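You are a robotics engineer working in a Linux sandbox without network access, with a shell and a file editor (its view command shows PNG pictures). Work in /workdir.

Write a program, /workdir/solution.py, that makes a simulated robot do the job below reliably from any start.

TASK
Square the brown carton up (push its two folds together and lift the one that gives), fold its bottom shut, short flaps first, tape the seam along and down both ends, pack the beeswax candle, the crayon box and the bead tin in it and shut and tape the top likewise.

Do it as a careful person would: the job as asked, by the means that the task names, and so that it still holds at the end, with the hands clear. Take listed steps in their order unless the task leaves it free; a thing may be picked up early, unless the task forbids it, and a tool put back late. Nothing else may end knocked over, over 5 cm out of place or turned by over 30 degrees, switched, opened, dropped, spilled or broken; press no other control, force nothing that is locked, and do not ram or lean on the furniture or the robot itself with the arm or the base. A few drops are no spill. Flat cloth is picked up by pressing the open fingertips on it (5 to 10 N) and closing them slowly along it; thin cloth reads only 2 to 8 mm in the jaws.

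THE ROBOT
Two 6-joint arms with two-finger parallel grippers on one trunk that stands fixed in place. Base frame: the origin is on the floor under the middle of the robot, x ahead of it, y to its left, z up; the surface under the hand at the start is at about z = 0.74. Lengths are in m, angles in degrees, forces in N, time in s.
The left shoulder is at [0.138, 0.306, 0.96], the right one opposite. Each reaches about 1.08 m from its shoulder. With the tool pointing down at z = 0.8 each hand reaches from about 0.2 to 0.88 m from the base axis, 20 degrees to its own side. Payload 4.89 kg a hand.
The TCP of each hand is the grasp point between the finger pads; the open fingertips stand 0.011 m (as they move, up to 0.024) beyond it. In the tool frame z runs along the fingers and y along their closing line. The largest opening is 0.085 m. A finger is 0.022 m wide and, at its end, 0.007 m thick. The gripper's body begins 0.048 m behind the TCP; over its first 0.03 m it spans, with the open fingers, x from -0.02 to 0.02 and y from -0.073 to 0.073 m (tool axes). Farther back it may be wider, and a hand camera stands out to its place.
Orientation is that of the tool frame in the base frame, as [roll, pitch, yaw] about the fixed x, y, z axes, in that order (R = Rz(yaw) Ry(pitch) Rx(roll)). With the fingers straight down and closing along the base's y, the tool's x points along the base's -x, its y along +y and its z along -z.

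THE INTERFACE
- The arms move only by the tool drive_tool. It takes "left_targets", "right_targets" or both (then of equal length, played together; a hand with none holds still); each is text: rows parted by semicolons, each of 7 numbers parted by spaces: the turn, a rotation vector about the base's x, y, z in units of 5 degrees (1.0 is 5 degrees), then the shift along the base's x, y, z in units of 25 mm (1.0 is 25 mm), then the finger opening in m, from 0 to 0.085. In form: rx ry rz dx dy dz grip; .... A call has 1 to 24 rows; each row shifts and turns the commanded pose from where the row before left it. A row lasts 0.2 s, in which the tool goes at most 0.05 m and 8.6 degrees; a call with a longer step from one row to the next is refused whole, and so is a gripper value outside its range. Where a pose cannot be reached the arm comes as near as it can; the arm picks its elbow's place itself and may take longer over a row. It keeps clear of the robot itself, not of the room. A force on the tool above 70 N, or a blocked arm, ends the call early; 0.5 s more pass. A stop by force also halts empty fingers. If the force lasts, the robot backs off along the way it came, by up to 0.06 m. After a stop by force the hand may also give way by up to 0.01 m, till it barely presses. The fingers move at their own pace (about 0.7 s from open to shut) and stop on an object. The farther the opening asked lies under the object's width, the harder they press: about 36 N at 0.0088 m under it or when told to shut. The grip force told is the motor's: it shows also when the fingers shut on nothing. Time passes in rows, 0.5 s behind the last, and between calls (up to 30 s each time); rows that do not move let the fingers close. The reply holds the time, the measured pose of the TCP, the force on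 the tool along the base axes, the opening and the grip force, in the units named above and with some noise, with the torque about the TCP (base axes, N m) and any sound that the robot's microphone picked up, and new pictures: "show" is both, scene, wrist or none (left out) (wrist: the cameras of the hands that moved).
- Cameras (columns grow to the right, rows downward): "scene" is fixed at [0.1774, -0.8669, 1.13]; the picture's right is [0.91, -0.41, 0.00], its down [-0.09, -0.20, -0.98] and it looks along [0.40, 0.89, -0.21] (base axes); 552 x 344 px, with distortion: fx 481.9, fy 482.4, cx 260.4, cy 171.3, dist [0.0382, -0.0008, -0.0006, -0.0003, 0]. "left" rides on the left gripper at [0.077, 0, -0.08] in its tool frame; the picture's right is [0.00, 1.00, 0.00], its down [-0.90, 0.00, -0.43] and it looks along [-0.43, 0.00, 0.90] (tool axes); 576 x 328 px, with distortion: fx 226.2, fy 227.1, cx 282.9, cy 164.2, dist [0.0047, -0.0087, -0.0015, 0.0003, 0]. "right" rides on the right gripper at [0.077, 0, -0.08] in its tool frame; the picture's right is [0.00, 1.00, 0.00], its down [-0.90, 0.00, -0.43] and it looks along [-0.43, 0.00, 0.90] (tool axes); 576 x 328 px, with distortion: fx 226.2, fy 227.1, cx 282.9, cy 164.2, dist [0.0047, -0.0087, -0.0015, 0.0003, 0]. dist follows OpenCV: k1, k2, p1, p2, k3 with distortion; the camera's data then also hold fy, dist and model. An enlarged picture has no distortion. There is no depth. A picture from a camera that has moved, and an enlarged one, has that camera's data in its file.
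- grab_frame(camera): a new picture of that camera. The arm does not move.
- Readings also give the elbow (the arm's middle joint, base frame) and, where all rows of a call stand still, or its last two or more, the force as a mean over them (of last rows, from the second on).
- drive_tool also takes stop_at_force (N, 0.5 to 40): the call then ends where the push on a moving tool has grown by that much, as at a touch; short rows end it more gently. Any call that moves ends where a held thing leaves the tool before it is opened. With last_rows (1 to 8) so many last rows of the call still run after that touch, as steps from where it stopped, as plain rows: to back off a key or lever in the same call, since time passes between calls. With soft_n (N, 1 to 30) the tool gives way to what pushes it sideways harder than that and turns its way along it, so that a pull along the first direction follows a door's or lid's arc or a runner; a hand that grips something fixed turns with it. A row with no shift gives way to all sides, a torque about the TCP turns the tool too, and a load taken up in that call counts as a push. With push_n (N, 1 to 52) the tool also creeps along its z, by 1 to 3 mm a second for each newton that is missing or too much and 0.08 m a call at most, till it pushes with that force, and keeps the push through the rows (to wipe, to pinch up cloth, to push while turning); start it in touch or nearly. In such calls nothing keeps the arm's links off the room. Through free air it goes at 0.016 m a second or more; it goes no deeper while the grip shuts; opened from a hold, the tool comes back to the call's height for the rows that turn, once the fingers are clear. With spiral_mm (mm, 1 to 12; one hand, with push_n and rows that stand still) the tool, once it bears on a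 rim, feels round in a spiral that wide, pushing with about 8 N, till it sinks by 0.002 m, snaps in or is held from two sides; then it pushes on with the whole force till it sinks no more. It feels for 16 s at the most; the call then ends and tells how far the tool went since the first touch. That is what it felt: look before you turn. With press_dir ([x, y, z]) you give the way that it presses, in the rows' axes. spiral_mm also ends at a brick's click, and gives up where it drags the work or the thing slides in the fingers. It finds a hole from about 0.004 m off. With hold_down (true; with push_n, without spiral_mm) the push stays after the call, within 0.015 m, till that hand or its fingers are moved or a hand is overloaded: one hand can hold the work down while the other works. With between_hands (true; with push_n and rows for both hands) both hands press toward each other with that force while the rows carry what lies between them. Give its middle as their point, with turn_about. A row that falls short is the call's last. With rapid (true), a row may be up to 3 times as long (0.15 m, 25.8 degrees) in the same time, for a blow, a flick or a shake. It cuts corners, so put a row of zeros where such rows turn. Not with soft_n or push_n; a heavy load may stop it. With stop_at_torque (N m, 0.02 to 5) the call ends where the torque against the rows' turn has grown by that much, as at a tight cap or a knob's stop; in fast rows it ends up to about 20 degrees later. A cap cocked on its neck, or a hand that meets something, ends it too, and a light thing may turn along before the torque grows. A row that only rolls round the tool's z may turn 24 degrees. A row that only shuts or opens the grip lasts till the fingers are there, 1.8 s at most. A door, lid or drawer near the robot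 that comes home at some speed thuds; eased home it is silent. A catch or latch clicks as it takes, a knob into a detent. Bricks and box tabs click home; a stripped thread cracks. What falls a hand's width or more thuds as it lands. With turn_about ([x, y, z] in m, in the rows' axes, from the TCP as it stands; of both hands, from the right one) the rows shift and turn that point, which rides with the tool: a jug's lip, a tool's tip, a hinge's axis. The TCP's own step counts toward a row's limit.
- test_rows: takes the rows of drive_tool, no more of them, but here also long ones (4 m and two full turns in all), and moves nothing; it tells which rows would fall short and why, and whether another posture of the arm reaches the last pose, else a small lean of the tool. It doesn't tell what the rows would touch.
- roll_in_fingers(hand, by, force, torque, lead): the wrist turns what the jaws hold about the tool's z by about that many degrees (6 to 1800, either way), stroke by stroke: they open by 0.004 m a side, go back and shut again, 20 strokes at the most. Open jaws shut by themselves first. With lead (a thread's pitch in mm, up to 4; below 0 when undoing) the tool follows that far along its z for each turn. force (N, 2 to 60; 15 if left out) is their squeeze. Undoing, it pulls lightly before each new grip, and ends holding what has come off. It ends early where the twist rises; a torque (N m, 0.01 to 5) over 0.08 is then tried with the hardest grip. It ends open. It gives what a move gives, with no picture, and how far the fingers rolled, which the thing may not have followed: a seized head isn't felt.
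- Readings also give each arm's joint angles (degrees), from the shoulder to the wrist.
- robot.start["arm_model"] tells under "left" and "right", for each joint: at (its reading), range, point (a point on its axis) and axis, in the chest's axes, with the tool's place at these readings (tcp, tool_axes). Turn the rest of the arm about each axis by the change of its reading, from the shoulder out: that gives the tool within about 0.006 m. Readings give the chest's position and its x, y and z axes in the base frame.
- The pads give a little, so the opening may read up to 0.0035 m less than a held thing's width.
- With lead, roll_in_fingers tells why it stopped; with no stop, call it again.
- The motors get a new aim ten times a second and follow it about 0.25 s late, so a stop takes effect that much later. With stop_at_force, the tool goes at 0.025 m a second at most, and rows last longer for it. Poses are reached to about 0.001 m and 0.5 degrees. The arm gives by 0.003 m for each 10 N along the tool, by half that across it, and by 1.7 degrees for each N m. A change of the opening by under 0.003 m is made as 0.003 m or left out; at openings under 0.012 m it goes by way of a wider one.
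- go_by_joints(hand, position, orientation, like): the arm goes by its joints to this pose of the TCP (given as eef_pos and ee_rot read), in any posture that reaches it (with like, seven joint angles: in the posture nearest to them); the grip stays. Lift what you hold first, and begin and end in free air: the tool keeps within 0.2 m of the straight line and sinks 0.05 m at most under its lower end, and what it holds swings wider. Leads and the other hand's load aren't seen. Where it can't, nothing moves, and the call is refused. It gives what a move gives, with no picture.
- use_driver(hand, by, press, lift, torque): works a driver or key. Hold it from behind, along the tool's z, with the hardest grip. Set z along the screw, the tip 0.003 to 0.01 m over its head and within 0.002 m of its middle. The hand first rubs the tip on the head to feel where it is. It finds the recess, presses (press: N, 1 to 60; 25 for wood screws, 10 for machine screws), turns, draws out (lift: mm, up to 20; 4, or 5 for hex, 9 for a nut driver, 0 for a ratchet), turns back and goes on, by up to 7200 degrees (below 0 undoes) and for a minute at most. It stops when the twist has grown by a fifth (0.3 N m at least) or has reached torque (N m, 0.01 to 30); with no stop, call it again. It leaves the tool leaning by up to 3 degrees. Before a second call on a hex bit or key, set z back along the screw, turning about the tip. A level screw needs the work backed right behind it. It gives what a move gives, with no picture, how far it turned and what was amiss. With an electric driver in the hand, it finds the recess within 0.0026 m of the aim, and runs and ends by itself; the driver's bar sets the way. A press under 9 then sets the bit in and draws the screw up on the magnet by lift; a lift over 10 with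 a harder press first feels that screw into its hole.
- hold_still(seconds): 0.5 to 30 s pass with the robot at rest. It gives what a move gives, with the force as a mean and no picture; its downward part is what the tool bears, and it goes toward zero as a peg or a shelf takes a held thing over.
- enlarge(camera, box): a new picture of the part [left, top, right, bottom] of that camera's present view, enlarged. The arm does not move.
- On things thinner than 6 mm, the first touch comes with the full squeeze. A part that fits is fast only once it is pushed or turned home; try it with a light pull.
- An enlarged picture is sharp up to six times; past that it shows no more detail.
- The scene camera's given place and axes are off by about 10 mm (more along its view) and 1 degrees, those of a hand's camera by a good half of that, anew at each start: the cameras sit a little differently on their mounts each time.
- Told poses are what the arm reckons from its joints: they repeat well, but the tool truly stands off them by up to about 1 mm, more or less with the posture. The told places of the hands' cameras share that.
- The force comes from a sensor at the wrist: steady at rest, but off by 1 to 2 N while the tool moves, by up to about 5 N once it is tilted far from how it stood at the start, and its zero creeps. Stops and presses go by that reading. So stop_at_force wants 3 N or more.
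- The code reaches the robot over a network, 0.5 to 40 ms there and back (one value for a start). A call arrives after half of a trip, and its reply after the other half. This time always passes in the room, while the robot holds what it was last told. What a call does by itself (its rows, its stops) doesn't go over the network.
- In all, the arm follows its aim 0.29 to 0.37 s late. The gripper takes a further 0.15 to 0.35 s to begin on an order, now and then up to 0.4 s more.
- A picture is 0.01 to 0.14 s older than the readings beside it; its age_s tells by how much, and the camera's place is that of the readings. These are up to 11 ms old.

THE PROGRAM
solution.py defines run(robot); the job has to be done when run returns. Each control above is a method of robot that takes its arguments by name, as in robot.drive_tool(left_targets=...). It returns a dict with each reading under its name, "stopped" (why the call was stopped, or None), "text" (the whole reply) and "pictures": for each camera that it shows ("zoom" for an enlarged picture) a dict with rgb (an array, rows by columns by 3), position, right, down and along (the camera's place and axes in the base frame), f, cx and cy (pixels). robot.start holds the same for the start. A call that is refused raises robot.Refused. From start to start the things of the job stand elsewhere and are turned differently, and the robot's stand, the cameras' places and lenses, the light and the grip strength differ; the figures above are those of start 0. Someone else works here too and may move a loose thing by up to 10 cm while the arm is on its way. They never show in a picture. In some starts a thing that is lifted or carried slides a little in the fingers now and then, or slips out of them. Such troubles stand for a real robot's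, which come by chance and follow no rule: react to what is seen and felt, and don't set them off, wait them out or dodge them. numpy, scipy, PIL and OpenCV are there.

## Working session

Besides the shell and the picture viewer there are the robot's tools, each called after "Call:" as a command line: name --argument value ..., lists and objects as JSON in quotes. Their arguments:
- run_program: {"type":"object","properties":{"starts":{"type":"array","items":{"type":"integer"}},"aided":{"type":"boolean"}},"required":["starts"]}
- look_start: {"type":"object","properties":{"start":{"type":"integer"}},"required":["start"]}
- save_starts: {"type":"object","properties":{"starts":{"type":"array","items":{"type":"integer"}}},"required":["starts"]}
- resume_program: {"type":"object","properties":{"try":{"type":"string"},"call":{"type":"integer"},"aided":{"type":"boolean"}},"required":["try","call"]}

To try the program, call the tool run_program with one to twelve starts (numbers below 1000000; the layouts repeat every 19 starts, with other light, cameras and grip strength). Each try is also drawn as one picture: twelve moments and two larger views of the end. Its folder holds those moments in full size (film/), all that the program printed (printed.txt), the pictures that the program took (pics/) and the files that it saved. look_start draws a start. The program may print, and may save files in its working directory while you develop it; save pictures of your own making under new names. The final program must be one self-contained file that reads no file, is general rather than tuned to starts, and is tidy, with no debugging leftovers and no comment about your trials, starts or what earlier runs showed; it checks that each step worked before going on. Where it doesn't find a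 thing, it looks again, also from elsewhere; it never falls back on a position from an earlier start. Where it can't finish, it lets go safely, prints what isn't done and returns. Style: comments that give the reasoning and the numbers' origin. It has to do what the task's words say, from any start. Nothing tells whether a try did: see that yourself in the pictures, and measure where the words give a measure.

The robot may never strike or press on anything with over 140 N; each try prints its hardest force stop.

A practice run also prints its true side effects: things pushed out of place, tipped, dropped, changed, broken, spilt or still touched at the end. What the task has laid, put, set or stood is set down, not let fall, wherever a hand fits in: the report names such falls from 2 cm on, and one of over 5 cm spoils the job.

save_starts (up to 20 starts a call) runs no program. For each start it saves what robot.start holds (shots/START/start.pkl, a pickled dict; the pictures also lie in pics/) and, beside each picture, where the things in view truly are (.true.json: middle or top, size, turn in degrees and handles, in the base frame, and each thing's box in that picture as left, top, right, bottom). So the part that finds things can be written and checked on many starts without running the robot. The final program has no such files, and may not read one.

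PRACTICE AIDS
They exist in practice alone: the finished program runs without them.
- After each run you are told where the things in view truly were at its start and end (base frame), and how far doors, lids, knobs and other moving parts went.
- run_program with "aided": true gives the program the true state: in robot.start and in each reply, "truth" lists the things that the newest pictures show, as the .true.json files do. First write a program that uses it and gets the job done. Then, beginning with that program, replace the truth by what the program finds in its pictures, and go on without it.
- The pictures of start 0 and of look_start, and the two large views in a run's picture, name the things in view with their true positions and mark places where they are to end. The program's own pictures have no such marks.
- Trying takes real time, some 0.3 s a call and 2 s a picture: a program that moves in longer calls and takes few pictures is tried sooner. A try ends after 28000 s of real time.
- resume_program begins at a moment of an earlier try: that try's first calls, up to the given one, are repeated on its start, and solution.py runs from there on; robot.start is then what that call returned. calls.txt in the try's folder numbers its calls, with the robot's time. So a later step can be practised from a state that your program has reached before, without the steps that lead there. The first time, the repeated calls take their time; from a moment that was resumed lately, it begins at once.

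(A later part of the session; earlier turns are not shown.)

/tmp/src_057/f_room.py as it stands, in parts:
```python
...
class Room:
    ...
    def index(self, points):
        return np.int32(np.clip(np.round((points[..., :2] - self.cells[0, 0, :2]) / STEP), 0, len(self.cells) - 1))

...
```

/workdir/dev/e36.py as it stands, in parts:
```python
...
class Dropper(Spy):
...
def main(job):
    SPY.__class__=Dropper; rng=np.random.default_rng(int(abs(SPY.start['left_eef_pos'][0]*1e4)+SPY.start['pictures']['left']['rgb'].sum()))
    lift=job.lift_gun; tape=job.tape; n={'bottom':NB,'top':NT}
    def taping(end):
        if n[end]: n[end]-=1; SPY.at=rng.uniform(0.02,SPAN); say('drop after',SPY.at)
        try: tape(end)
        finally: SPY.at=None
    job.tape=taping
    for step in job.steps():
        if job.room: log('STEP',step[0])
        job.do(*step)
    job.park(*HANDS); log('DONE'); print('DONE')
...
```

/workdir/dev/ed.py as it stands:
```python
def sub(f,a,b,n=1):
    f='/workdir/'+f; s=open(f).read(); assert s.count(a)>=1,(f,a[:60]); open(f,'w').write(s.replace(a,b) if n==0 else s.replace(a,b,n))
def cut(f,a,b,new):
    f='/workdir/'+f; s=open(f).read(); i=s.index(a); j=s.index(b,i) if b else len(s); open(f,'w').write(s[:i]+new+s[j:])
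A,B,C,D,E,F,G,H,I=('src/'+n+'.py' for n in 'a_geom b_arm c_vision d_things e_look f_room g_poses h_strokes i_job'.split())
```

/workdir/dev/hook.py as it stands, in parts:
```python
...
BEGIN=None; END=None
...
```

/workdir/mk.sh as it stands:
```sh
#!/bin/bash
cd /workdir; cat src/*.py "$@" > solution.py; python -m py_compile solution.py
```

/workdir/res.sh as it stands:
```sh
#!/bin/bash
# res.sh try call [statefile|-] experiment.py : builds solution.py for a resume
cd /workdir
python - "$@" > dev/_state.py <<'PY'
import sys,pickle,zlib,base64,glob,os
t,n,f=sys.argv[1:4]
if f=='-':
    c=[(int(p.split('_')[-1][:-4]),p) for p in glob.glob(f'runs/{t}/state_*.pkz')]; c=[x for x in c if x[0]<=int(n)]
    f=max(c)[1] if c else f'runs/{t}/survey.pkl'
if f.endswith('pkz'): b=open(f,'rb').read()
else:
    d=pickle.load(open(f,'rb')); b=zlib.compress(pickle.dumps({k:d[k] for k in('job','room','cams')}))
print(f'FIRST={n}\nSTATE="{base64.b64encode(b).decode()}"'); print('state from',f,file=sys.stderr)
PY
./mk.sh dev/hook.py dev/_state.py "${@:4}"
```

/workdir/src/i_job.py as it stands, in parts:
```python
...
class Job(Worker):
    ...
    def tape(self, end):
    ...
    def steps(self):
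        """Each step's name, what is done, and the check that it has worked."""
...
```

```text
truly, at the end (base frame, m): beeswax candle middle [0.725, 0.379, 0.765], turned 108.0 degrees; brown carton inside top [0.603, 0.078, 0.818], turned -68.0 degrees; crayon box middle [0.641, 0.352, 0.763], turned 108.0 degrees; bead tin middle [0.557, 0.324, 0.763], turned 108.0 degrees; blue tape gun middle [0.654, -0.254, 0.769], turned 0.0 degrees; brown carton right bottom flap middle [0.636, -0.109, 0.744], turned to -0.0 degrees (shut 90.0, open 0.0); brown carton back wall middle [0.701, -0.044, 0.751], turned to 178.0 degrees (shut 90.0, open 0.0); brown carton back bottom flap middle [0.619, -0.078, 0.751], turned to 0.0 degrees (shut 90.0, open 0.0); brown carton left wall middle [0.631, 0.127, 0.748], turned to 2.0 degrees (shut 90.0, open 0.0); brown carton front bottom flap middle [0.562, 0.061, 0.742], turned to 0.0 degrees (shut 90.0, open 0.0); brown carton left bottom flap middle [0.552, 0.095, 0.748], turned to 0.0 degrees (shut 90.0, open 0.0); brown carton right wall middle [0.715, -0.077, 0.744], turned to 2.0 degrees (shut 90.0, open 0.0); brown carton back top flap middle [0.784, -0.01, 0.751], turned to 0.0 degrees (shut 90.0, open 0.0); brown carton front top flap middle [0.727, 0.129, 0.742], turned to 0.0 degrees (shut 90.0, open 0.0); brown carton left top flap middle [0.71, 0.16, 0.748], turned to 0.0 degrees (shut 90.0, open 0.0); brown carton right top flap middle [0.793, -0.044, 0.744], turned to -0.0 degrees (shut 90.0, open 0.0)
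truly, parts that move: brown carton back bottom flap turns from 90 (shut) to 0 (open) degrees: 0 at the start, 0 to 0 on the way, 0 at the end; brown carton right bottom flap turns from 90 (shut) to 0 (open) degrees: -0 at the start, -0 to -0 on the way, -0 at the end; brown carton back wall turns from 90 (shut) to 0 (open) degrees: 178 at the start, 178 to 178 on the way, 178 at the end; brown carton front bottom flap turns from 90 (shut) to 0 (open) degrees: 0 at the start, 0 to 0 on the way, 0 at the end; brown carton right wall turns from 90 (shut) to 0 (open) degrees: 2 at the start, 2 to 2 on the way, 2 at the end; brown carton left bottom flap turns from 90 (shut) to 0 (open) degrees: 0 at the start, 0 to 0 on the way, 0 at the end; brown carton left wall turns from 90 (shut) to 0 (open) degrees: 2 at the start, 2 to 2 on the way, 2 at the end; brown carton back top flap turns from 90 (shut) to 0 (open) degrees: 0 at the start, 0 to 0 on the way, 0 at the end
'state_{SPY.n}.pkz','wb').write(zlib.compress(pickle.dumps(st)))
                                                        ~~~~~~~~~~~~^^^^
AttributeError: Can't get local object 'main.<locals>.taping'

Traceback (most recent call last):
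  File "solution.py", line 1872, in run
    finally: SPY.dump(JOB)
             ~~~~~~~~^^^^^
  File "solution.py", line 1830, in dump
    def dump(s,job): pickle.dump(dict(s.state(job),pics=s.pics,truth=s.truth),open('survey.pkl','wb'))
                     ~~~~~~~~~~~^^^^^^^^^^^^^^^^^^^^^^^^^^^^^^^^^^^^^^^^^^^^^^^^^^^^^^^^^^^^^^^^^^^^^^
AttributeError: Can't get local object 'main.<locals>.taping'

start 60: the program crashed; ended at 18 s after 14 calls; force stops 0; side effects: none; picture: runs/058_start60/film.png
truly, at the start (base frame, m): brown carton middle [0.686, 0.165, 0.742], turned -118.0 degrees; beeswax candle middle [0.698, 0.406, 0.765], turned -91.0 degrees; brown carton inside top [0.647, 0.186, 0.818], turned -118.0 degrees; crayon box middle [0.786, 0.404, 0.763], turned -91.0 degrees; bead tin middle [0.873, 0.402, 0.763], turned -91.0 degrees; brown carton back wall middle [0.615, 0.033, 0.751], turned to 178.0 degrees (shut 90.0, open 0.0); brown carton right bottom flap middle [0.524, 0.042, 0.744], turned to -0.0 degrees (shut 90.0, open 0.0); brown carton back bottom flap middle [0.537, 0.075, 0.751], turned to 0.0 degrees (shut 90.0, open 0.0); brown carton back top flap middle [0.694, -0.009, 0.751], turned to 0.0 degrees (shut 90.0, open 0.0); blue tape gun middle [0.642, -0.238, 0.769], turned -13.0 degrees; brown carton front bottom flap middle [0.608, 0.207, 0.742], turned to 0.0 degrees (shut 90.0, open 0.0); brown carton front top flap middle [0.764, 0.123, 0.742], turned to 0.0 degrees (shut 90.0, open 0.0); brown carton left wall middle [0.703, 0.196, 0.748], turned to 2.0 degrees (shut 90.0, open 0.0); brown carton left bottom flap middle [0.628, 0.236, 0.748], turned to 0.0 degrees (shut 90.0, open 0.0); brown carton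 left top flap middle [0.778, 0.156, 0.748], turned to 0.0 degrees (shut 90.0, open 0.0); red project board middle [0.786, 0.404, 0.744], turned -91.0 degrees
truly, at the end (base frame, m): brown carton middle [0.686, 0.165, 0.742], turned -118.0 degrees; beeswax candle middle [0.698, 0.406, 0.765], turned -91.0 degrees; brown carton inside top [0.647, 0.186, 0.818], turned -118.0 degrees; crayon box middle [0.786, 0.404, 0.763], turned -91.0 degrees; bead tin middle [0.873, 0.402, 0.763], turned -91.0 degrees; blue tape gun middle [0.642, -0.238, 0.769], turned -13.0 degrees; brown carton back wall middle [0.615, 0.033, 0.751], turned to 178.0 degrees (shut 90.0, open 0.0); brown carton back bottom flap middle [0.537, 0.075, 0.751], turned to 0.0 degrees (shut 90.0, open 0.0); brown carton right wall middle [0.599, 0.002, 0.744], turned to 2.0 degrees (shut 90.0, open 0.0); brown carton back top flap middle [0.694, -0.009, 0.751], turned to 0.0 degrees (shut 90.0, open 0.0); brown carton left wall middle [0.703, 0.196, 0.748], turned to 2.0 degrees (shut 90.0, open 0.0); brown carton front bottom flap middle [0.608, 0.207, 0.742], turned to 0.0 degrees (shut 90.0, open 0.0); brown carton right bottom flap middle [0.524, 0.042, 0.744], turned to -0.0 degrees (shut 90.0, open 0.0); brown carton left bottom flap middle [0.628, 0.236, 0.748], turned to 0.0 degrees (shut 90.0, open 0.0); brown carton right top flap middle [0.674, -0.038, 0.744], turned to -0.0 degrees (shut 90.0, open 0.0); brown carton front top flap middle [0.764, 0.123, 0.742], turned to 0.0 degrees (shut 90.0, open 0.0)
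truly, parts that move: brown carton back wall turns from 90 (shut) to 0 (open) degrees: 178 at the start, 178 to 178 on the way, 178 at the end; brown carton right bottom flap turns from 90 (shut) to 0 (open) degrees: -0 at the start, -0 to -0 on the way, -0 at the end; brown carton back bottom flap turns from 90 (shut) to 0 (open) degrees: 0 at the start, 0 to 0 on the way, 0 at the end; brown carton back top flap turns from 90 (shut) to 0 (open) degrees: 0 at the start, 0 to 0 on the way, 0 at the end; brown carton front bottom flap turns from 90 (shut) to 0 (open) degrees: 0 at the start, 0 to 0 on the way, 0 at the end; brown carton front top flap turns from 90 (shut) to 0 (open) degrees: 0 at the start, 0 to 0 on the way, 0 at the end; brown carton left wall turns from 90 (shut) to 0 (open) degrees: 2 at the start, 2 to 2 on the way, 2 at the end; brown carton left bottom flap turns from 90 (shut) to 0 (open) degrees: 0 at the start, 0 to 0 on the way, 0 at the end
'state_{SPY.n}.pkz','wb').write(zlib.compress(pickle.dumps(st)))
                                                        ~~~~~~~~~~~~^^^^
AttributeError: Can't get local object 'main.<locals>.taping'

Traceback (most recent call last):
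  File "solution.py", line 1872, in run
    finally: SPY.dump(JOB)
             ~~~~~~~~^^^^^
  File "solution.py", line 1830, in dump
    def dump(s,job): pickle.dump(dict(s.state(job),pics=s.pics,truth=s.truth),open('survey.pkl','wb'))
                     ~~~~~~~~~~~^^^^^^^^^^^^^^^^^^^^^^^^^^^^^^^^^^^^^^^^^^^^^^^^^^^^^^^^^^^^^^^^^^^^^^
AttributeError: Can't get local object 'main.<locals>.taping'

start 61: the program crashed; ended at 16 s after 14 calls; force stops 0; side effects: none; picture: runs/058_start61/film.png
truly, at the start (base frame, m): beeswax candle middle [0.56, 0.315, 0.765], turned -50.0 degrees; brown carton inside top [0.666, 0.1, 0.818], turned -104.0 degrees; crayon box middle [0.627, 0.371, 0.763], turned -50.0 degrees; bead tin middle [0.695, 0.428, 0.763], turned -50.0 degrees; brown carton back bottom flap middle [0.585, -0.034, 0.751], turned to 0.0 degrees (shut 90.0, open 0.0); red project board middle [0.627, 0.371, 0.744], turned -50.0 degrees; brown carton right bottom flap middle [0.58, -0.069, 0.744], turned to -0.0 degrees (shut 90.0, open 0.0); brown carton back wall middle [0.671, -0.056, 0.751], turned to 178.0 degrees (shut 90.0, open 0.0); brown carton right wall middle [0.663, -0.091, 0.744], turned to 2.0 degrees (shut 90.0, open 0.0); brown carton front bottom flap middle [0.623, 0.111, 0.742], turned to 0.0 degrees (shut 90.0, open 0.0); brown carton left bottom flap middle [0.635, 0.144, 0.748], turned to 0.0 degrees (shut 90.0, open 0.0); brown carton left wall middle [0.717, 0.123, 0.748], turned to 2.0 degrees (shut 90.0, open 0.0); brown carton back top flap middle [0.758, -0.079, 0.751], turned to 0.0 degrees (shut 90.0, open 0.0); brown carton right top flap middle [0.745, -0.112, 0.744], turned to -0.0 degrees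 (shut 90.0, open 0.0); brown carton front top flap middle [0.795, 0.067, 0.742], turned to 0.0 degrees (shut 90.0, open 0.0); brown carton left top flap middle [0.8, 0.102, 0.748], turned to 0.0 degrees (shut 90.0, open 0.0)
truly, at the end (base frame, m): beeswax candle middle [0.56, 0.315, 0.765], turned -50.0 degrees; brown carton inside top [0.666, 0.1, 0.818], turned -104.0 degrees; crayon box middle [0.627, 0.371, 0.763], turned -50.0 degrees; bead tin middle [0.695, 0.428, 0.763], turned -50.0 degrees; blue tape gun middle [0.677, -0.279, 0.769], turned 0.0 degrees; brown carton back wall middle [0.671, -0.056, 0.751], turned to 178.0 degrees (shut 90.0, open 0.0); brown carton back bottom flap middle [0.585, -0.034, 0.751], turned to 0.0 degrees (shut 90.0, open 0.0); brown carton left wall middle [0.717, 0.123, 0.748], turned to 2.0 degrees (shut 90.0, open 0.0); brown carton right wall middle [0.663, -0.091, 0.744], turned to 2.0 degrees (shut 90.0, open 0.0); brown carton front bottom flap middle [0.623, 0.111, 0.742], turned to 0.0 degrees (shut 90.0, open 0.0); brown carton back top flap middle [0.758, -0.079, 0.751], turned to 0.0 degrees (shut 90.0, open 0.0); brown carton left bottom flap middle [0.635, 0.144, 0.748], turned to 0.0 degrees (shut 90.0, open 0.0); brown carton right top flap middle [0.745, -0.112, 0.744], turned to -0.0 degrees (shut 90.0, open 0.0); brown carton right bottom flap middle [0.58, -0.069, 0.744], turned to -0.0 degrees (shut 90.0, open 0.0); brown carton front top flap middle [0.795, 0.067, 0.742], turned to 0.0 degrees (shut 90.0, open 0.0); brown carton left top flap middle [0.8, 0.102, 0.748], turned to 0.0 degrees (shut 90.0, open 0.0)
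truly, parts that move: brown carton back bottom flap turns from 90 (shut) to 0 (open) degrees: 0 at the start, 0 to 0 on the way, 0 at the end; brown carton right bottom flap turns from 90 (shut) to 0 (open) degrees: -0 at the start, -0 to -0 on the way, -0 at the end; brown carton back wall turns from 90 (shut) to 0 (open) degrees: 178 at the start, 178 to 178 on the way, 178 at the end; brown carton right wall turns from 90 (shut) to 0 (open) degrees: 2 at the start, 2 to 2 on the way, 2 at the end; brown carton front bottom flap turns from 90 (shut) to 0 (open) degrees: 0 at the start, 0 to 0 on the way, 0 at the end; brown carton left bottom flap turns from 90 (shut) to 0 (open) degrees: 0 at the start, 0 to 0 on the way, 0 at the end; brown carton left wall turns from 90 (shut) to 0 (open) degrees: 2 at the start, 2 to 2 on the way, 2 at the end; brown carton back top flap turns from 90 (shut) to 0 (open) degrees: 0 at the start, 0 to 0 on the way, 0 at the end
'state_{SPY.n}.pkz','wb').write(zlib.compress(pickle.dumps(st)))
                                                        ~~~~~~~~~~~~^^^^
AttributeError: Can't get local object 'main.<locals>.taping'

Traceback (most recent call last):
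  File "solution.py", line 1872, in run
    finally: SPY.dump(JOB)
             ~~~~~~~~^^^^^
  File "solution.py", line 1830, in dump
    def dump(s,job): pickle.dump(dict(s.state(job),pics=s.pics,truth=s.truth),open('survey.pkl','wb'))
                     ~~~~~~~~~~~^^^^^^^^^^^^^^^^^^^^^^^^^^^^^^^^^^^^^^^^^^^^^^^^^^^^^^^^^^^^^^^^^^^^^^
AttributeError: Can't get local object 'main.<locals>.taping'

start 63: the program crashed; ended at 17 s after 14 calls; force stops 0; side effects: none; picture: runs/058_start63/film.png
truly, at the start (base frame, m): brown carton middle [0.537, 0.183, 0.742], turned -69.0 degrees; beeswax candle middle [0.616, 0.494, 0.765], turned 119.0 degrees; brown carton inside top [0.496, 0.166, 0.818], turned -69.0 degrees; crayon box middle [0.539, 0.451, 0.763], turned 119.0 degrees; bead tin middle [0.462, 0.408, 0.763], turned 119.0 degrees; brown carton back wall middle [0.592, 0.043, 0.751], turned to 178.0 degrees (shut 90.0, open 0.0); brown carton back bottom flap middle [0.509, 0.011, 0.751], turned to 0.0 degrees (shut 90.0, open 0.0); brown carton right wall middle [0.605, 0.01, 0.744], turned to 2.0 degrees (shut 90.0, open 0.0); brown carton right bottom flap middle [0.526, -0.021, 0.744], turned to -0.0 degrees (shut 90.0, open 0.0); brown carton back top flap middle [0.675, 0.075, 0.751], turned to 0.0 degrees (shut 90.0, open 0.0); brown carton right top flap middle [0.684, 0.041, 0.744], turned to -0.0 degrees (shut 90.0, open 0.0); brown carton front bottom flap middle [0.455, 0.15, 0.742], turned to 0.0 degrees (shut 90.0, open 0.0); blue tape gun middle [0.516, -0.201, 0.769], turned -10.0 degrees; brown carton left wall middle [0.525, 0.215, 0.748], turned to 2.0 degrees (shut 90.0, open 0.0); brown carton left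 bottom flap middle [0.445, 0.185, 0.748], turned to 0.0 degrees (shut 90.0, open 0.0); brown carton front top flap middle [0.62, 0.215, 0.742], turned to 0.0 degrees (shut 90.0, open 0.0)
truly, at the end (base frame, m): beeswax candle middle [0.616, 0.494, 0.765], turned 119.0 degrees; brown carton inside top [0.496, 0.166, 0.818], turned -69.0 degrees; crayon box middle [0.539, 0.451, 0.763], turned 119.0 degrees; bead tin middle [0.462, 0.408, 0.763], turned 119.0 degrees; blue tape gun middle [0.516, -0.201, 0.769], turned -10.0 degrees; brown carton back wall middle [0.592, 0.043, 0.751], turned to 178.0 degrees (shut 90.0, open 0.0); brown carton back bottom flap middle [0.509, 0.011, 0.751], turned to 0.0 degrees (shut 90.0, open 0.0); brown carton front bottom flap middle [0.455, 0.15, 0.742], turned to 0.0 degrees (shut 90.0, open 0.0); brown carton left wall middle [0.525, 0.215, 0.748], turned to 2.0 degrees (shut 90.0, open 0.0); brown carton left bottom flap middle [0.445, 0.185, 0.748], turned to 0.0 degrees (shut 90.0, open 0.0); brown carton right bottom flap middle [0.526, -0.021, 0.744], turned to -0.0 degrees (shut 90.0, open 0.0); brown carton right wall middle [0.605, 0.01, 0.744], turned to 2.0 degrees (shut 90.0, open 0.0); brown carton back top flap middle [0.675, 0.075, 0.751], turned to 0.0 degrees (shut 90.0, open 0.0); brown carton front top flap middle [0.62, 0.215, 0.742], turned to 0.0 degrees (shut 90.0, open 0.0); brown carton left top flap middle [0.604, 0.246, 0.748], turned to 0.0 degrees (shut 90.0, open 0.0); brown carton right top flap middle [0.684, 0.041, 0.744], turned to -0.0 degrees (shut 90.0, open 0.0)
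truly, parts that move: brown carton back wall turns from 90 (shut) to 0 (open) degrees: 178 at the start, 178 to 178 on the way, 178 at the end; brown carton back bottom flap turns from 90 (shut) to 0 (open) degrees: 0 at the start, 0 to 0 on the way, 0 at the end; brown carton right wall turns from 90 (shut) to 0 (open) degrees: 2 at the start, 2 to 2 on the way, 2 at the end; brown carton right bottom flap turns from 90 (shut) to 0 (open) degrees: -0 at the start, -0 to -0 on the way, -0 at the end; brown carton back top flap turns from 90 (shut) to 0 (open) degrees: 0 at the start, 0 to 0 on the way, 0 at the end; brown carton right top flap turns from 90 (shut) to 0 (open) degrees: -0 at the start, -0 to -0 on the way, -0 at the end; brown carton front bottom flap turns from 90 (shut) to 0 (open) degrees: 0 at the start, 0 to 0 on the way, 0 at the end; brown carton left wall turns from 90 (shut) to 0 (open) degrees: 2 at the start, 2 to 2 on the way, 2 at the end
'state_{SPY.n}.pkz','wb').write(zlib.compress(pickle.dumps(st)))
                                                        ~~~~~~~~~~~~^^^^
AttributeError: Can't get local object 'main.<locals>.taping'

Traceback (most recent call last):
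  File "solution.py", line 1872, in run
    finally: SPY.dump(JOB)
             ~~~~~~~~^^^^^
  File "solution.py", line 1830, in dump
    def dump(s,job): pickle.dump(dict(s.state(job),pics=s.pics,truth=s.truth),open('survey.pkl','wb'))
                     ~~~~~~~~~~~^^^^^^^^^^^^^^^^^^^^^^^^^^^^^^^^^^^^^^^^^^^^^^^^^^^^^^^^^^^^^^^^^^^^^^
AttributeError: Can't get local object 'main.<locals>.taping'

start 84: the program crashed; ended at 18 s after 14 calls; force stops 0; side effects: none; picture: runs/058_start84/film.png
truly, at the start (base frame, m): brown carton middle [0.628, -0.371, 0.742], turned -134.0 degrees; beeswax candle middle [0.846, -0.241, 0.765], turned -34.0 degrees; brown carton inside top [0.596, -0.34, 0.818], turned -134.0 degrees; crayon box middle [0.895, -0.168, 0.763], turned -34.0 degrees; bead tin middle [0.944, -0.094, 0.763], turned -34.0 degrees; brown carton back bottom flap middle [0.46, -0.416, 0.751], turned to 0.0 degrees (shut 90.0, open 0.0); brown carton right bottom flap middle [0.438, -0.444, 0.744], turned to -0.0 degrees (shut 90.0, open 0.0); brown carton back wall middle [0.524, -0.478, 0.751], turned to 178.0 degrees (shut 90.0, open 0.0); brown carton front bottom flap middle [0.564, -0.309, 0.742], turned to 0.0 degrees (shut 90.0, open 0.0); brown carton back top flap middle [0.588, -0.54, 0.751], turned to 0.0 degrees (shut 90.0, open 0.0); brown carton left bottom flap middle [0.592, -0.286, 0.748], turned to 0.0 degrees (shut 90.0, open 0.0); blue tape gun middle [0.432, -0.628, 0.769], turned -48.0 degrees; brown carton left wall middle [0.653, -0.345, 0.748], turned to 2.0 degrees (shut 90.0, open 0.0); brown carton front top flap middle [0.692, -0.432, 0.742], turned to 0.0 degrees (shut 90.0, open 0.0);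 brown carton left top flap middle [0.714, -0.405, 0.748], turned to 0.0 degrees (shut 90.0, open 0.0); red project board middle [0.895, -0.168, 0.744], turned -34.0 degrees
truly, at the end (base frame, m): brown carton middle [0.628, -0.371, 0.742], turned -134.0 degrees; beeswax candle middle [0.846, -0.241, 0.765], turned -34.0 degrees; brown carton inside top [0.596, -0.34, 0.818], turned -134.0 degrees; crayon box middle [0.895, -0.168, 0.763], turned -34.0 degrees; bead tin middle [0.944, -0.094, 0.763], turned -34.0 degrees; blue tape gun middle [0.432, -0.628, 0.769], turned -48.0 degrees; brown carton right wall middle [0.499, -0.504, 0.744], turned to 2.0 degrees (shut 90.0, open 0.0); brown carton right bottom flap middle [0.438, -0.444, 0.744], turned to -0.0 degrees (shut 90.0, open 0.0); brown carton back wall middle [0.524, -0.478, 0.751], turned to 178.0 degrees (shut 90.0, open 0.0); brown carton front bottom flap middle [0.564, -0.309, 0.742], turned to 0.0 degrees (shut 90.0, open 0.0); brown carton left bottom flap middle [0.592, -0.286, 0.748], turned to 0.0 degrees (shut 90.0, open 0.0); brown carton back bottom flap middle [0.46, -0.416, 0.751], turned to 0.0 degrees (shut 90.0, open 0.0); brown carton back top flap middle [0.588, -0.54, 0.751], turned to 0.0 degrees (shut 90.0, open 0.0); brown carton left wall middle [0.653, -0.345, 0.748], turned to 2.0 degrees (shut 90.0, open 0.0); brown carton left top flap middle [0.714, -0.405, 0.748], turned to 0.0 degrees (shut 90.0, open 0.0); brown carton front top flap middle [0.692, -0.432, 0.742], turned to 0.0 degrees (shut 90.0, open 0.0)
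truly, parts that move: brown carton back bottom flap turns from 90 (shut) to 0 (open) degrees: 0 at the start, 0 to 0 on the way, 0 at the end; brown carton right bottom flap turns from 90 (shut) to 0 (open) degrees: -0 at the start, -0 to -0 on the way, -0 at the end; brown carton back wall turns from 90 (shut) to 0 (open) degrees: 178 at the start, 178 to 178 on the way, 178 at the end; brown carton front bottom flap turns from 90 (shut) to 0 (open) degrees: 0 at the start, 0 to 0 on the way, 0 at the end; brown carton back top flap turns from 90 (shut) to 0 (open) degrees: 0 at the start, 0 to 0 on the way, 0 at the end; brown carton left bottom flap turns from 90 (shut) to 0 (open) degrees: 0 at the start, 0 to 0 on the way, 0 at the end; brown carton left wall turns from 90 (shut) to 0 (open) degrees: 2 at the start, 2 to 2 on the way, 2 at the end; brown carton front top flap turns from 90 (shut) to 0 (open) degrees: 0 at the start, 0 to 0 on the way, 0 at the end
'state_{SPY.n}.pkz','wb').write(zlib.compress(pickle.dumps(st)))
                                                        ~~~~~~~~~~~~^^^^
AttributeError: Can't get local object 'main.<locals>.taping'

Traceback (most recent call last):
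  File "solution.py", line 1872, in run
    finally: SPY.dump(JOB)
             ~~~~~~~~^^^^^
  File "solution.py", line 1830, in dump
    def dump(s,job): pickle.dump(dict(s.state(job),pics=s.pics,truth=s.truth),open('survey.pkl','wb'))
                     ~~~~~~~~~~~^^^^^^^^^^^^^^^^^^^^^^^^^^^^^^^^^^^^^^^^^^^^^^^^^^^^^^^^^^^^^^^^^^^^^^
AttributeError: Can't get local object 'main.<locals>.taping'

start 66: the program crashed; ended at 17 s after 14 calls; force stops 0; side effects: none; picture: runs/058_start66/film.png
truly, at the start (base frame, m): beeswax candle middle [0.693, 0.521, 0.765], turned -160.0 degrees; brown carton inside top [0.674, 0.153, 0.818], turned -91.0 degrees; crayon box middle [0.723, 0.438, 0.763], turned -160.0 degrees; bead tin middle [0.753, 0.355, 0.763], turned -160.0 degrees; brown carton back bottom flap middle [0.628, 0.004, 0.751], turned to 0.0 degrees (shut 90.0, open 0.0); brown carton back wall middle [0.717, 0.003, 0.751], turned to 178.0 degrees (shut 90.0, open 0.0); blue tape gun middle [0.725, -0.229, 0.769], turned -1.0 degrees; brown carton back top flap middle [0.806, 0.002, 0.751], turned to 0.0 degrees (shut 90.0, open 0.0); brown carton front bottom flap middle [0.63, 0.154, 0.742], turned to 0.0 degrees (shut 90.0, open 0.0); brown carton left bottom flap middle [0.634, 0.189, 0.748], turned to 0.0 degrees (shut 90.0, open 0.0); brown carton left wall middle [0.719, 0.188, 0.748], turned to 2.0 degrees (shut 90.0, open 0.0); brown carton front top flap middle [0.808, 0.152, 0.742], turned to 0.0 degrees (shut 90.0, open 0.0); brown carton left top flap middle [0.804, 0.187, 0.748], turned to 0.0 degrees (shut 90.0, open 0.0); red project board middle [0.723, 0.438, 0.744], turned -160.0 degrees
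truly, at the end (base frame, m): beeswax candle middle [0.693, 0.521, 0.765], turned -160.0 degrees; brown carton inside top [0.674, 0.153, 0.818], turned -91.0 degrees; crayon box middle [0.723, 0.438, 0.763], turned -160.0 degrees; bead tin middle [0.753, 0.355, 0.763], turned -160.0 degrees; blue tape gun middle [0.725, -0.229, 0.769], turned -1.0 degrees; brown carton back wall middle [0.717, 0.003, 0.751], turned to 178.0 degrees (shut 90.0, open 0.0); brown carton back bottom flap middle [0.628, 0.004, 0.751], turned to 0.0 degrees (shut 90.0, open 0.0); brown carton left wall middle [0.719, 0.188, 0.748], turned to 2.0 degrees (shut 90.0, open 0.0); brown carton back top flap middle [0.806, 0.002, 0.751], turned to 0.0 degrees (shut 90.0, open 0.0); brown carton right wall middle [0.716, -0.032, 0.744], turned to 2.0 degrees (shut 90.0, open 0.0); brown carton front bottom flap middle [0.63, 0.154, 0.742], turned to 0.0 degrees (shut 90.0, open 0.0); brown carton left bottom flap middle [0.634, 0.189, 0.748], turned to 0.0 degrees (shut 90.0, open 0.0); brown carton right bottom flap middle [0.631, -0.031, 0.744], turned to -0.0 degrees (shut 90.0, open 0.0); brown carton front top flap middle [0.808, 0.152, 0.742], turned to 0.0 degrees (shut 90.0, open 0.0); brown carton left top flap middle [0.804, 0.187, 0.748], turned to 0.0 degrees (shut 90.0, open 0.0); brown carton right top flap middle [0.801, -0.033, 0.744], turned to -0.0 degrees (shut 90.0, open 0.0)
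truly, parts that move: brown carton back bottom flap turns from 90 (shut) to 0 (open) degrees: 0 at the start, 0 to 0 on the way, 0 at the end; brown carton back wall turns from 90 (shut) to 0 (open) degrees: 178 at the start, 178 to 178 on the way, 178 at the end; brown carton back top flap turns from 90 (shut) to 0 (open) degrees: 0 at the start, 0 to 0 on the way, 0 at the end; brown carton front bottom flap turns from 90 (shut) to 0 (open) degrees: 0 at the start, 0 to 0 on the way, 0 at the end; brown carton left bottom flap turns from 90 (shut) to 0 (open) degrees: 0 at the start, 0 to 0 on the way, 0 at the end; brown carton left wall turns from 90 (shut) to 0 (open) degrees: 2 at the start, 2 to 2 on the way, 2 at the end; brown carton front top flap turns from 90 (shut) to 0 (open) degrees: 0 at the start, 0 to 0 on the way, 0 at the end; brown carton left top flap turns from 90 (shut) to 0 (open) degrees: 0 at the start, 0 to 0 on the way, 0 at the end
'state_{SPY.n}.pkz','wb').write(zlib.compress(pickle.dumps(st)))
                                                        ~~~~~~~~~~~~^^^^
AttributeError: Can't get local object 'main.<locals>.taping'

Traceback (most recent call last):
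  File "solution.py", line 1872, in run
    finally: SPY.dump(JOB)
             ~~~~~~~~^^^^^
  File "solution.py", line 1830, in dump
    def dump(s,job): pickle.dump(dict(s.state(job),pics=s.pics,truth=s.truth),open('survey.pkl','wb'))
                     ~~~~~~~~~~~^^^^^^^^^^^^^^^^^^^^^^^^^^^^^^^^^^^^^^^^^^^^^^^^^^^^^^^^^^^^^^^^^^^^^^
AttributeError: Can't get local object 'main.<locals>.taping'

start 69: the program crashed; ended at 17 s after 14 calls; force stops 0; side effects: none; picture: runs/058_start69/film.png
truly, at the start (base frame, m): brown carton middle [0.552, 0.066, 0.742], turned -73.0 degrees; beeswax candle middle [0.5, 0.478, 0.765], turned -137.0 degrees; brown carton inside top [0.51, 0.053, 0.818], turned -73.0 degrees; crayon box middle [0.559, 0.413, 0.763], turned -137.0 degrees; bead tin middle [0.619, 0.348, 0.763], turned -137.0 degrees; brown carton back wall middle [0.596, -0.077, 0.751], turned to 178.0 degrees (shut 90.0, open 0.0); brown carton back bottom flap middle [0.511, -0.103, 0.751], turned to 0.0 degrees (shut 90.0, open 0.0); brown carton left wall middle [0.542, 0.1, 0.748], turned to 2.0 degrees (shut 90.0, open 0.0); brown carton front bottom flap middle [0.467, 0.041, 0.742], turned to 0.0 degrees (shut 90.0, open 0.0); brown carton back top flap middle [0.681, -0.051, 0.751], turned to 0.0 degrees (shut 90.0, open 0.0); brown carton right wall middle [0.606, -0.111, 0.744], turned to 2.0 degrees (shut 90.0, open 0.0); brown carton left bottom flap middle [0.461, 0.075, 0.748], turned to 0.0 degrees (shut 90.0, open 0.0); brown carton front top flap middle [0.637, 0.092, 0.742], turned to 0.0 degrees (shut 90.0, open 0.0); brown carton right bottom flap middle [0.525, -0.135, 0.744], turned to -0.0 degrees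 (shut 90.0, open 0.0); brown carton left top flap middle [0.623, 0.125, 0.748], turned to 0.0 degrees (shut 90.0, open 0.0); red project board middle [0.559, 0.413, 0.744], turned -137.0 degrees
truly, at the end (base frame, m): beeswax candle middle [0.5, 0.478, 0.765], turned -137.0 degrees; brown carton inside top [0.51, 0.053, 0.818], turned -73.0 degrees; crayon box middle [0.559, 0.413, 0.763], turned -137.0 degrees; bead tin middle [0.619, 0.348, 0.763], turned -137.0 degrees; blue tape gun middle [0.615, -0.254, 0.769], turned 5.0 degrees; brown carton right bottom flap middle [0.525, -0.135, 0.744], turned to -0.0 degrees (shut 90.0, open 0.0); brown carton right wall middle [0.606, -0.111, 0.744], turned to 2.0 degrees (shut 90.0, open 0.0); brown carton back bottom flap middle [0.511, -0.103, 0.751], turned to 0.0 degrees (shut 90.0, open 0.0); brown carton back wall middle [0.596, -0.077, 0.751], turned to 178.0 degrees (shut 90.0, open 0.0); brown carton left wall middle [0.542, 0.1, 0.748], turned to 2.0 degrees (shut 90.0, open 0.0); brown carton front bottom flap middle [0.467, 0.041, 0.742], turned to 0.0 degrees (shut 90.0, open 0.0); brown carton left bottom flap middle [0.461, 0.075, 0.748], turned to 0.0 degrees (shut 90.0, open 0.0); brown carton back top flap middle [0.681, -0.051, 0.751], turned to 0.0 degrees (shut 90.0, open 0.0); brown carton front top flap middle [0.637, 0.092, 0.742], turned to 0.0 degrees (shut 90.0, open 0.0); brown carton left top flap middle [0.623, 0.125, 0.748], turned to 0.0 degrees (shut 90.0, open 0.0); pink t-shirt middle [0.761, -0.457, 0.772], its own corners (two of the hem, then the upper outer ends) [[0.659, -0.484, 0.742], [0.748, -0.499, 0.741], [0.834, -0.529, 0.743], [0.723, -0.364, 0.741]], the middle of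 its top edge [0.857, -0.423, 0.749], 23% lying open
truly, parts that move: brown carton back wall turns from 90 (shut) to 0 (open) degrees: 178 at the start, 178 to 178 on the way, 178 at the end; brown carton back bottom flap turns from 90 (shut) to 0 (open) degrees: 0 at the start, 0 to 0 on the way, 0 at the end; brown carton left wall turns from 90 (shut) to 0 (open) degrees: 2 at the start, 2 to 2 on the way, 2 at the end; brown carton front bottom flap turns from 90 (shut) to 0 (open) degrees: 0 at the start, 0 to 0 on the way, 0 at the end; brown carton back top flap turns from 90 (shut) to 0 (open) degrees: 0 at the start, 0 to 0 on the way, 0 at the end; brown carton right wall turns from 90 (shut) to 0 (open) degrees: 2 at the start, 2 to 2 on the way, 2 at the end; brown carton left bottom flap turns from 90 (shut) to 0 (open) degrees: 0 at the start, 0 to 0 on the way, 0 at the end; brown carton front top flap turns from 90 (shut) to 0 (open) degrees: 0 at the start, 0 to 0 on the way, 0 at the end
'state_{SPY.n}.pkz','wb').write(zlib.compress(pickle.dumps(st)))
                                                        ~~~~~~~~~~~~^^^^
AttributeError: Can't get local object 'main.<locals>.taping'

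Traceback (most recent call last):
  File "solution.py", line 1872, in run
    finally: SPY.dump(JOB)
             ~~~~~~~~^^^^^
  File "solution.py", line 1830, in dump
    def dump(s,job): pickle.dump(dict(s.state(job),pics=s.pics,truth=s.truth),open('survey.pkl','wb'))
                     ~~~~~~~~~~~^^^^^^^^^^^^^^^^^^^^^^^^^^^^^^^^^^^^^^^^^^^^^^^^^^^^^^^^^^^^^^^^^^^^^^
AttributeError: Can't get local object 'main.<locals>.taping'

start 89: the program crashed; ended at 18 s after 14 calls; force stops 0; side effects: none; picture: runs/058_start89/film.png
truly, at the start (base frame, m): beeswax candle middle [1.005, 0.036, 0.765], turned -9.0 degrees; brown carton inside top [0.753, -0.064, 0.818], turned -124.0 degrees; crayon box middle [1.018, 0.123, 0.763], turned -9.0 degrees; bead tin middle [1.031, 0.21, 0.763], turned -9.0 degrees; brown carton back bottom flap middle [0.633, -0.164, 0.751], turned to 0.0 degrees (shut 90.0, open 0.0); brown carton right bottom flap middle [0.617, -0.196, 0.744], turned to -0.0 degrees (shut 90.0, open 0.0); brown carton left bottom flap middle [0.739, -0.012, 0.748], turned to 0.0 degrees (shut 90.0, open 0.0); blue tape gun middle [0.545, -0.357, 0.769], turned -46.0 degrees; brown carton back wall middle [0.707, -0.213, 0.751], turned to 178.0 degrees (shut 90.0, open 0.0); brown carton right wall middle [0.688, -0.243, 0.744], turned to 2.0 degrees (shut 90.0, open 0.0); brown carton front bottom flap middle [0.716, -0.039, 0.742], turned to 0.0 degrees (shut 90.0, open 0.0); brown carton back top flap middle [0.781, -0.262, 0.751], turned to 0.0 degrees (shut 90.0, open 0.0); brown carton left wall middle [0.809, -0.059, 0.748], turned to 2.0 degrees (shut 90.0, open 0.0)
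truly, at the end (base frame, m): beeswax candle middle [1.005, 0.036, 0.765], turned -9.0 degrees; brown carton inside top [0.753, -0.064, 0.818], turned -124.0 degrees; crayon box middle [1.018, 0.123, 0.763], turned -9.0 degrees; bead tin middle [1.031, 0.21, 0.763], turned -9.0 degrees; blue tape gun middle [0.545, -0.357, 0.769], turned -46.0 degrees; brown carton right bottom flap middle [0.617, -0.196, 0.744], turned to -0.0 degrees (shut 90.0, open 0.0); brown carton back bottom flap middle [0.633, -0.164, 0.751], turned to 0.0 degrees (shut 90.0, open 0.0); brown carton back wall middle [0.707, -0.213, 0.751], turned to 178.0 degrees (shut 90.0, open 0.0); brown carton front bottom flap middle [0.716, -0.039, 0.742], turned to 0.0 degrees (shut 90.0, open 0.0); brown carton left bottom flap middle [0.739, -0.012, 0.748], turned to 0.0 degrees (shut 90.0, open 0.0); brown carton left wall middle [0.809, -0.059, 0.748], turned to 2.0 degrees (shut 90.0, open 0.0); brown carton right wall middle [0.688, -0.243, 0.744], turned to 2.0 degrees (shut 90.0, open 0.0); brown carton back top flap middle [0.781, -0.262, 0.751], turned to 0.0 degrees (shut 90.0, open 0.0); brown carton front top flap middle [0.864, -0.138, 0.742], turned to 0.0 degrees (shut 90.0, open 0.0); brown carton left top flap middle [0.88, -0.106, 0.748], turned to 0.0 degrees (shut 90.0, open 0.0); pink t-shirt middle [0.533, -0.614, 0.772], its own corners (two of the hem, then the upper outer ends) [[0.442, -0.561, 0.742], [0.495, -0.634, 0.741], [0.533, -0.716, 0.743], [0.572, -0.521, 0.741]], the middle of its top edge [0.625, -0.658, 0.749], 23% lying open
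truly, parts that move: brown carton back bottom flap turns from 90 (shut) to 0 (open) degrees: 0 at the start, 0 to 0 on the way, 0 at the end; brown carton right bottom flap turns from 90 (shut) to 0 (open) degrees: -0 at the start, -0 to -0 on the way, -0 at the end; brown carton left bottom flap turns from 90 (shut) to 0 (open) degrees: 0 at the start, 0 to 0 on the way, 0 at the end; brown carton back wall turns from 90 (shut) to 0 (open) degrees: 178 at the start, 178 to 178 on the way, 178 at the end; brown carton right wall turns from 90 (shut) to 0 (open) degrees: 2 at the start, 2 to 2 on the way, 2 at the end; brown carton front bottom flap turns from 90 (shut) to 0 (open) degrees: 0 at the start, 0 to 0 on the way, 0 at the end; brown carton back top flap turns from 90 (shut) to 0 (open) degrees: 0 at the start, 0 to 0 on the way, 0 at the end; brown carton left wall turns from 90 (shut) to 0 (open) degrees: 2 at the start, 2 to 2 on the way, 2 at the end
'state_{SPY.n}.pkz','wb').write(zlib.compress(pickle.dumps(st)))
                                                        ~~~~~~~~~~~~^^^^
AttributeError: Can't get local object 'main.<locals>.taping'

Traceback (most recent call last):
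  File "solution.py", line 1872, in run
    finally: SPY.dump(JOB)
             ~~~~~~~~^^^^^
  File "solution.py", line 1830, in dump
    def dump(s,job): pickle.dump(dict(s.state(job),pics=s.pics,truth=s.truth),open('survey.pkl','wb'))
                     ~~~~~~~~~~~^^^^^^^^^^^^^^^^^^^^^^^^^^^^^^^^^^^^^^^^^^^^^^^^^^^^^^^^^^^^^^^^^^^^^^
AttributeError: Can't get local object 'main.<locals>.taping'

start 73: the program crashed; ended at 17 s after 14 calls; force stops 0; side effects: none; picture: runs/058_start73/film.png
truly, at the start (base frame, m): brown carton middle [0.619, 0.198, 0.742], turned -116.0 degrees; beeswax candle middle [0.66, 0.566, 0.765], turned 126.0 degrees; brown carton inside top [0.579, 0.218, 0.818], turned -116.0 degrees; crayon box middle [0.589, 0.515, 0.763], turned 126.0 degrees; bead tin middle [0.517, 0.463, 0.763], turned 126.0 degrees; brown carton back bottom flap middle [0.473, 0.103, 0.751], turned to 0.0 degrees (shut 90.0, open 0.0); brown carton right bottom flap middle [0.461, 0.069, 0.744], turned to -0.0 degrees (shut 90.0, open 0.0); brown carton back wall middle [0.553, 0.063, 0.751], turned to 178.0 degrees (shut 90.0, open 0.0); brown carton back top flap middle [0.633, 0.024, 0.751], turned to 0.0 degrees (shut 90.0, open 0.0); red project board middle [0.589, 0.515, 0.744], turned 126.0 degrees; brown carton front bottom flap middle [0.539, 0.237, 0.742], turned to 0.0 degrees (shut 90.0, open 0.0); blue tape gun middle [0.59, -0.158, 0.769], turned -9.0 degrees; brown carton left bottom flap middle [0.558, 0.267, 0.748], turned to 0.0 degrees (shut 90.0, open 0.0); brown carton left wall middle [0.634, 0.229, 0.748], turned to 2.0 degrees (shut 90.0, open 0.0); brown carton front top flap middle [0.699, 0.159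, 0.742], turned to 0.0 degrees (shut 90.0, open 0.0); brown carton left top flap middle [0.711, 0.192, 0.748], turned to 0.0 degrees (shut 90.0, open 0.0)
truly, at the end (base frame, m): brown carton middle [0.619, 0.198, 0.742], turned -116.0 degrees; beeswax candle middle [0.66, 0.566, 0.765], turned 126.0 degrees; brown carton inside top [0.579, 0.218, 0.818], turned -116.0 degrees; crayon box middle [0.589, 0.515, 0.763], turned 126.0 degrees; bead tin middle [0.517, 0.463, 0.763], turned 126.0 degrees; blue tape gun middle [0.59, -0.158, 0.769], turned -9.0 degrees; brown carton back wall middle [0.553, 0.063, 0.751], turned to 178.0 degrees (shut 90.0, open 0.0); brown carton right top flap middle [0.614, -0.006, 0.744], turned to -0.0 degrees (shut 90.0, open 0.0); brown carton back bottom flap middle [0.473, 0.103, 0.751], turned to 0.0 degrees (shut 90.0, open 0.0); brown carton right wall middle [0.537, 0.032, 0.744], turned to 2.0 degrees (shut 90.0, open 0.0); brown carton back top flap middle [0.633, 0.024, 0.751], turned to 0.0 degrees (shut 90.0, open 0.0); brown carton right bottom flap middle [0.461, 0.069, 0.744], turned to -0.0 degrees (shut 90.0, open 0.0); brown carton left wall middle [0.634, 0.229, 0.748], turned to 2.0 degrees (shut 90.0, open 0.0); brown carton front bottom flap middle [0.539, 0.237, 0.742], turned to 0.0 degrees (shut 90.0, open 0.0); brown carton left bottom flap middle [0.558, 0.267, 0.748], turned to 0.0 degrees (shut 90.0, open 0.0); brown carton front top flap middle [0.699, 0.159, 0.742], turned to 0.0 degrees (shut 90.0, open 0.0)
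truly, parts that move: brown carton back bottom flap turns from 90 (shut) to 0 (open) degrees: 0 at the start, 0 to 0 on the way, 0 at the end; brown carton right bottom flap turns from 90 (shut) to 0 (open) degrees: -0 at the start, -0 to -0 on the way, -0 at the end; brown carton back wall turns from 90 (shut) to 0 (open) degrees: 178 at the start, 178 to 178 on the way, 178 at the end; brown carton back top flap turns from 90 (shut) to 0 (open) degrees: 0 at the start, 0 to 0 on the way, 0 at the end; brown carton front bottom flap turns from 90 (shut) to 0 (open) degrees: 0 at the start, 0 to 0 on the way, 0 at the end; brown carton left bottom flap turns from 90 (shut) to 0 (open) degrees: 0 at the start, 0 to 0 on the way, 0 at the end; brown carton left wall turns from 90 (shut) to 0 (open) degrees: 2 at the start, 2 to 2 on the way, 2 at the end; brown carton front top flap turns from 90 (shut) to 0 (open) degrees: 0 at the start, 0 to 0 on the way, 0 at the end
'state_{SPY.n}.pkz','wb').write(zlib.compress(pickle.dumps(st)))
                                                        ~~~~~~~~~~~~^^^^
AttributeError: Can't get local object 'main.<locals>.taping'

Traceback (most recent call last):
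  File "solution.py", line 1872, in run
    finally: SPY.dump(JOB)
             ~~~~~~~~^^^^^
  File "solution.py", line 1830, in dump
    def dump(s,job): pickle.dump(dict(s.state(job),pics=s.pics,truth=s.truth),open('survey.pkl','wb'))
                     ~~~~~~~~~~~^^^^^^^^^^^^^^^^^^^^^^^^^^^^^^^^^^^^^^^^^^^^^^^^^^^^^^^^^^^^^^^^^^^^^^
AttributeError: Can't get local object 'main.<locals>.taping'

start 75: the program crashed; ended at 17 s after 14 calls; force stops 0; side effects: none; picture: runs/058_start75/film.png
truly, at the start (base frame, m): brown carton middle [0.677, 0.108, 0.742], turned -58.0 degrees; beeswax candle middle [0.529, 0.498, 0.765], turned -171.0 degrees; brown carton inside top [0.639, 0.085, 0.818], turned -58.0 degrees; crayon box middle [0.542, 0.411, 0.763], turned -171.0 degrees; bead tin middle [0.555, 0.324, 0.763], turned -171.0 degrees; red project board middle [0.542, 0.411, 0.744], turned -171.0 degrees; brown carton back bottom flap middle [0.682, -0.066, 0.751], turned to 0.0 degrees (shut 90.0, open 0.0); brown carton front bottom flap middle [0.602, 0.061, 0.742], turned to 0.0 degrees (shut 90.0, open 0.0); brown carton left bottom flap middle [0.586, 0.093, 0.748], turned to 0.0 degrees (shut 90.0, open 0.0); brown carton right bottom flap middle [0.704, -0.093, 0.744], turned to -0.0 degrees (shut 90.0, open 0.0); blue tape gun middle [0.637, -0.218, 0.769], turned -15.0 degrees; brown carton back wall middle [0.757, -0.018, 0.751], turned to 178.0 degrees (shut 90.0, open 0.0); brown carton left wall middle [0.658, 0.138, 0.748], turned to 2.0 degrees (shut 90.0, open 0.0); brown carton right wall middle [0.776, -0.048, 0.744], turned to 2.0 degrees (shut 90.0, open 0.0); brown carton back top flap middle [0.832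, 0.029, 0.751], turned to 0.0 degrees (shut 90.0, open 0.0); brown carton front top flap middle [0.752, 0.156, 0.742], turned to 0.0 degrees (shut 90.0, open 0.0)
truly, at the end (base frame, m): beeswax candle middle [0.529, 0.498, 0.765], turned -171.0 degrees; brown carton inside top [0.639, 0.085, 0.818], turned -58.0 degrees; crayon box middle [0.542, 0.411, 0.763], turned -171.0 degrees; bead tin middle [0.555, 0.324, 0.763], turned -171.0 degrees; blue tape gun middle [0.637, -0.218, 0.769], turned -15.0 degrees; brown carton back bottom flap middle [0.682, -0.066, 0.751], turned to 0.0 degrees (shut 90.0, open 0.0); brown carton right bottom flap middle [0.704, -0.093, 0.744], turned to -0.0 degrees (shut 90.0, open 0.0); brown carton back wall middle [0.757, -0.018, 0.751], turned to 178.0 degrees (shut 90.0, open 0.0); brown carton left wall middle [0.658, 0.138, 0.748], turned to 2.0 degrees (shut 90.0, open 0.0); brown carton front bottom flap middle [0.602, 0.061, 0.742], turned to 0.0 degrees (shut 90.0, open 0.0); brown carton left bottom flap middle [0.586, 0.093, 0.748], turned to 0.0 degrees (shut 90.0, open 0.0); brown carton right wall middle [0.776, -0.048, 0.744], turned to 2.0 degrees (shut 90.0, open 0.0); brown carton back top flap middle [0.832, 0.029, 0.751], turned to 0.0 degrees (shut 90.0, open 0.0); brown carton front top flap middle [0.752, 0.156, 0.742], turned to 0.0 degrees (shut 90.0, open 0.0); brown carton left top flap middle [0.73, 0.183, 0.748], turned to 0.0 degrees (shut 90.0, open 0.0); brown carton right top flap middle [0.848, -0.003, 0.744], turned to -0.0 degrees (shut 90.0, open 0.0)
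truly, parts that move: brown carton back bottom flap turns from 90 (shut) to 0 (open) degrees: 0 at the start, 0 to 0 on the way, 0 at the end; brown carton front bottom flap turns from 90 (shut) to 0 (open) degrees: 0 at the start, 0 to 0 on the way, 0 at the end; brown carton left bottom flap turns from 90 (shut) to 0 (open) degrees: 0 at the start, 0 to 0 on the way, 0 at the end; brown carton right bottom flap turns from 90 (shut) to 0 (open) degrees: -0 at the start, -0 to -0 on the way, -0 at the end; brown carton back wall turns from 90 (shut) to 0 (open) degrees: 178 at the start, 178 to 178 on the way, 178 at the end; brown carton left wall turns from 90 (shut) to 0 (open) degrees: 2 at the start, 2 to 2 on the way, 2 at the end; brown carton right wall turns from 90 (shut) to 0 (open) degrees: 2 at the start, 2 to 2 on the way, 2 at the end; brown carton back top flap turns from 90 (shut) to 0 (open) degrees: 0 at the start, 0 to 0 on the way, 0 at the end
'state_{SPY.n}.pkz','wb').write(zlib.compress(pickle.dumps(st)))
                                                        ~~~~~~~~~~~~^^^^
AttributeError: Can't get local object 'main.<locals>.taping'

Traceback (most recent call last):
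  File "solution.py", line 1872, in run
    finally: SPY.dump(JOB)
             ~~~~~~~~^^^^^
  File "solution.py", line 1830, in dump
    def dump(s,job): pickle.dump(dict(s.state(job),pics=s.pics,truth=s.truth),open('survey.pkl','wb'))
                     ~~~~~~~~~~~^^^^^^^^^^^^^^^^^^^^^^^^^^^^^^^^^^^^^^^^^^^^^^^^^^^^^^^^^^^^^^^^^^^^^^
AttributeError: Can't get local object 'main.<locals>.taping'
```

```bash
cd /workdir && python - <<'E'
import sys; sys.path.insert(0,'dev')
from ed import *
sub('dev/e36.py',"lift=job.lift_gun; tape=job.tape; n=","tape=Job.tape; n=")
sub('dev/e36.py',"def taping(end):","def taping(job,end):")
sub('dev/e36.py',"try: tape(end)","try: tape(job,end)")
sub('dev/e36.py',"job.tape=taping\n    for step in job.steps():","Job.tape=taping; steps=job.steps(); names=[s[0] for s in steps]\n    for step in steps[names.index(BEGIN) if BEGIN else 0:]:\n        if step[0]==END: break")
sub('dev/e36.py',"rng=np.random.default_rng(int(abs(SPY.start['left_eef_pos'][0]*1e4)+SPY.start['pictures']['left']['rgb'].sum()))","rng=np.random.default_rng(int(abs(SPY.start['left_eef_pos'][0]*1e4)+sum(p['rgb'].sum() for p in SPY.start['pictures'].values())))")
E
grep STEP runs/055_start38/log.txt | head -6; (cat dev/e36.py; echo "BEGIN='tape the bottom'") > dev/e37.py; N=$(grep 'STEP tape the bottom' runs/055_start38/log.txt | sed 's/\[\([0-9]*\).*/\1/'); echo $N; ./res.sh 055_start38 $N - dev/e37.py
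```

```text
[14 t=17] STEP square the carton
[33 t=58] STEP stand it bottom up
[46 t=84] STEP fold the bottom
[61 t=112] STEP tape the bottom
[75 t=137] STEP gun
[151 t=279] STEP put the gun back after taping the bottom
61state from runs/055_start38/state_61.pkz
```

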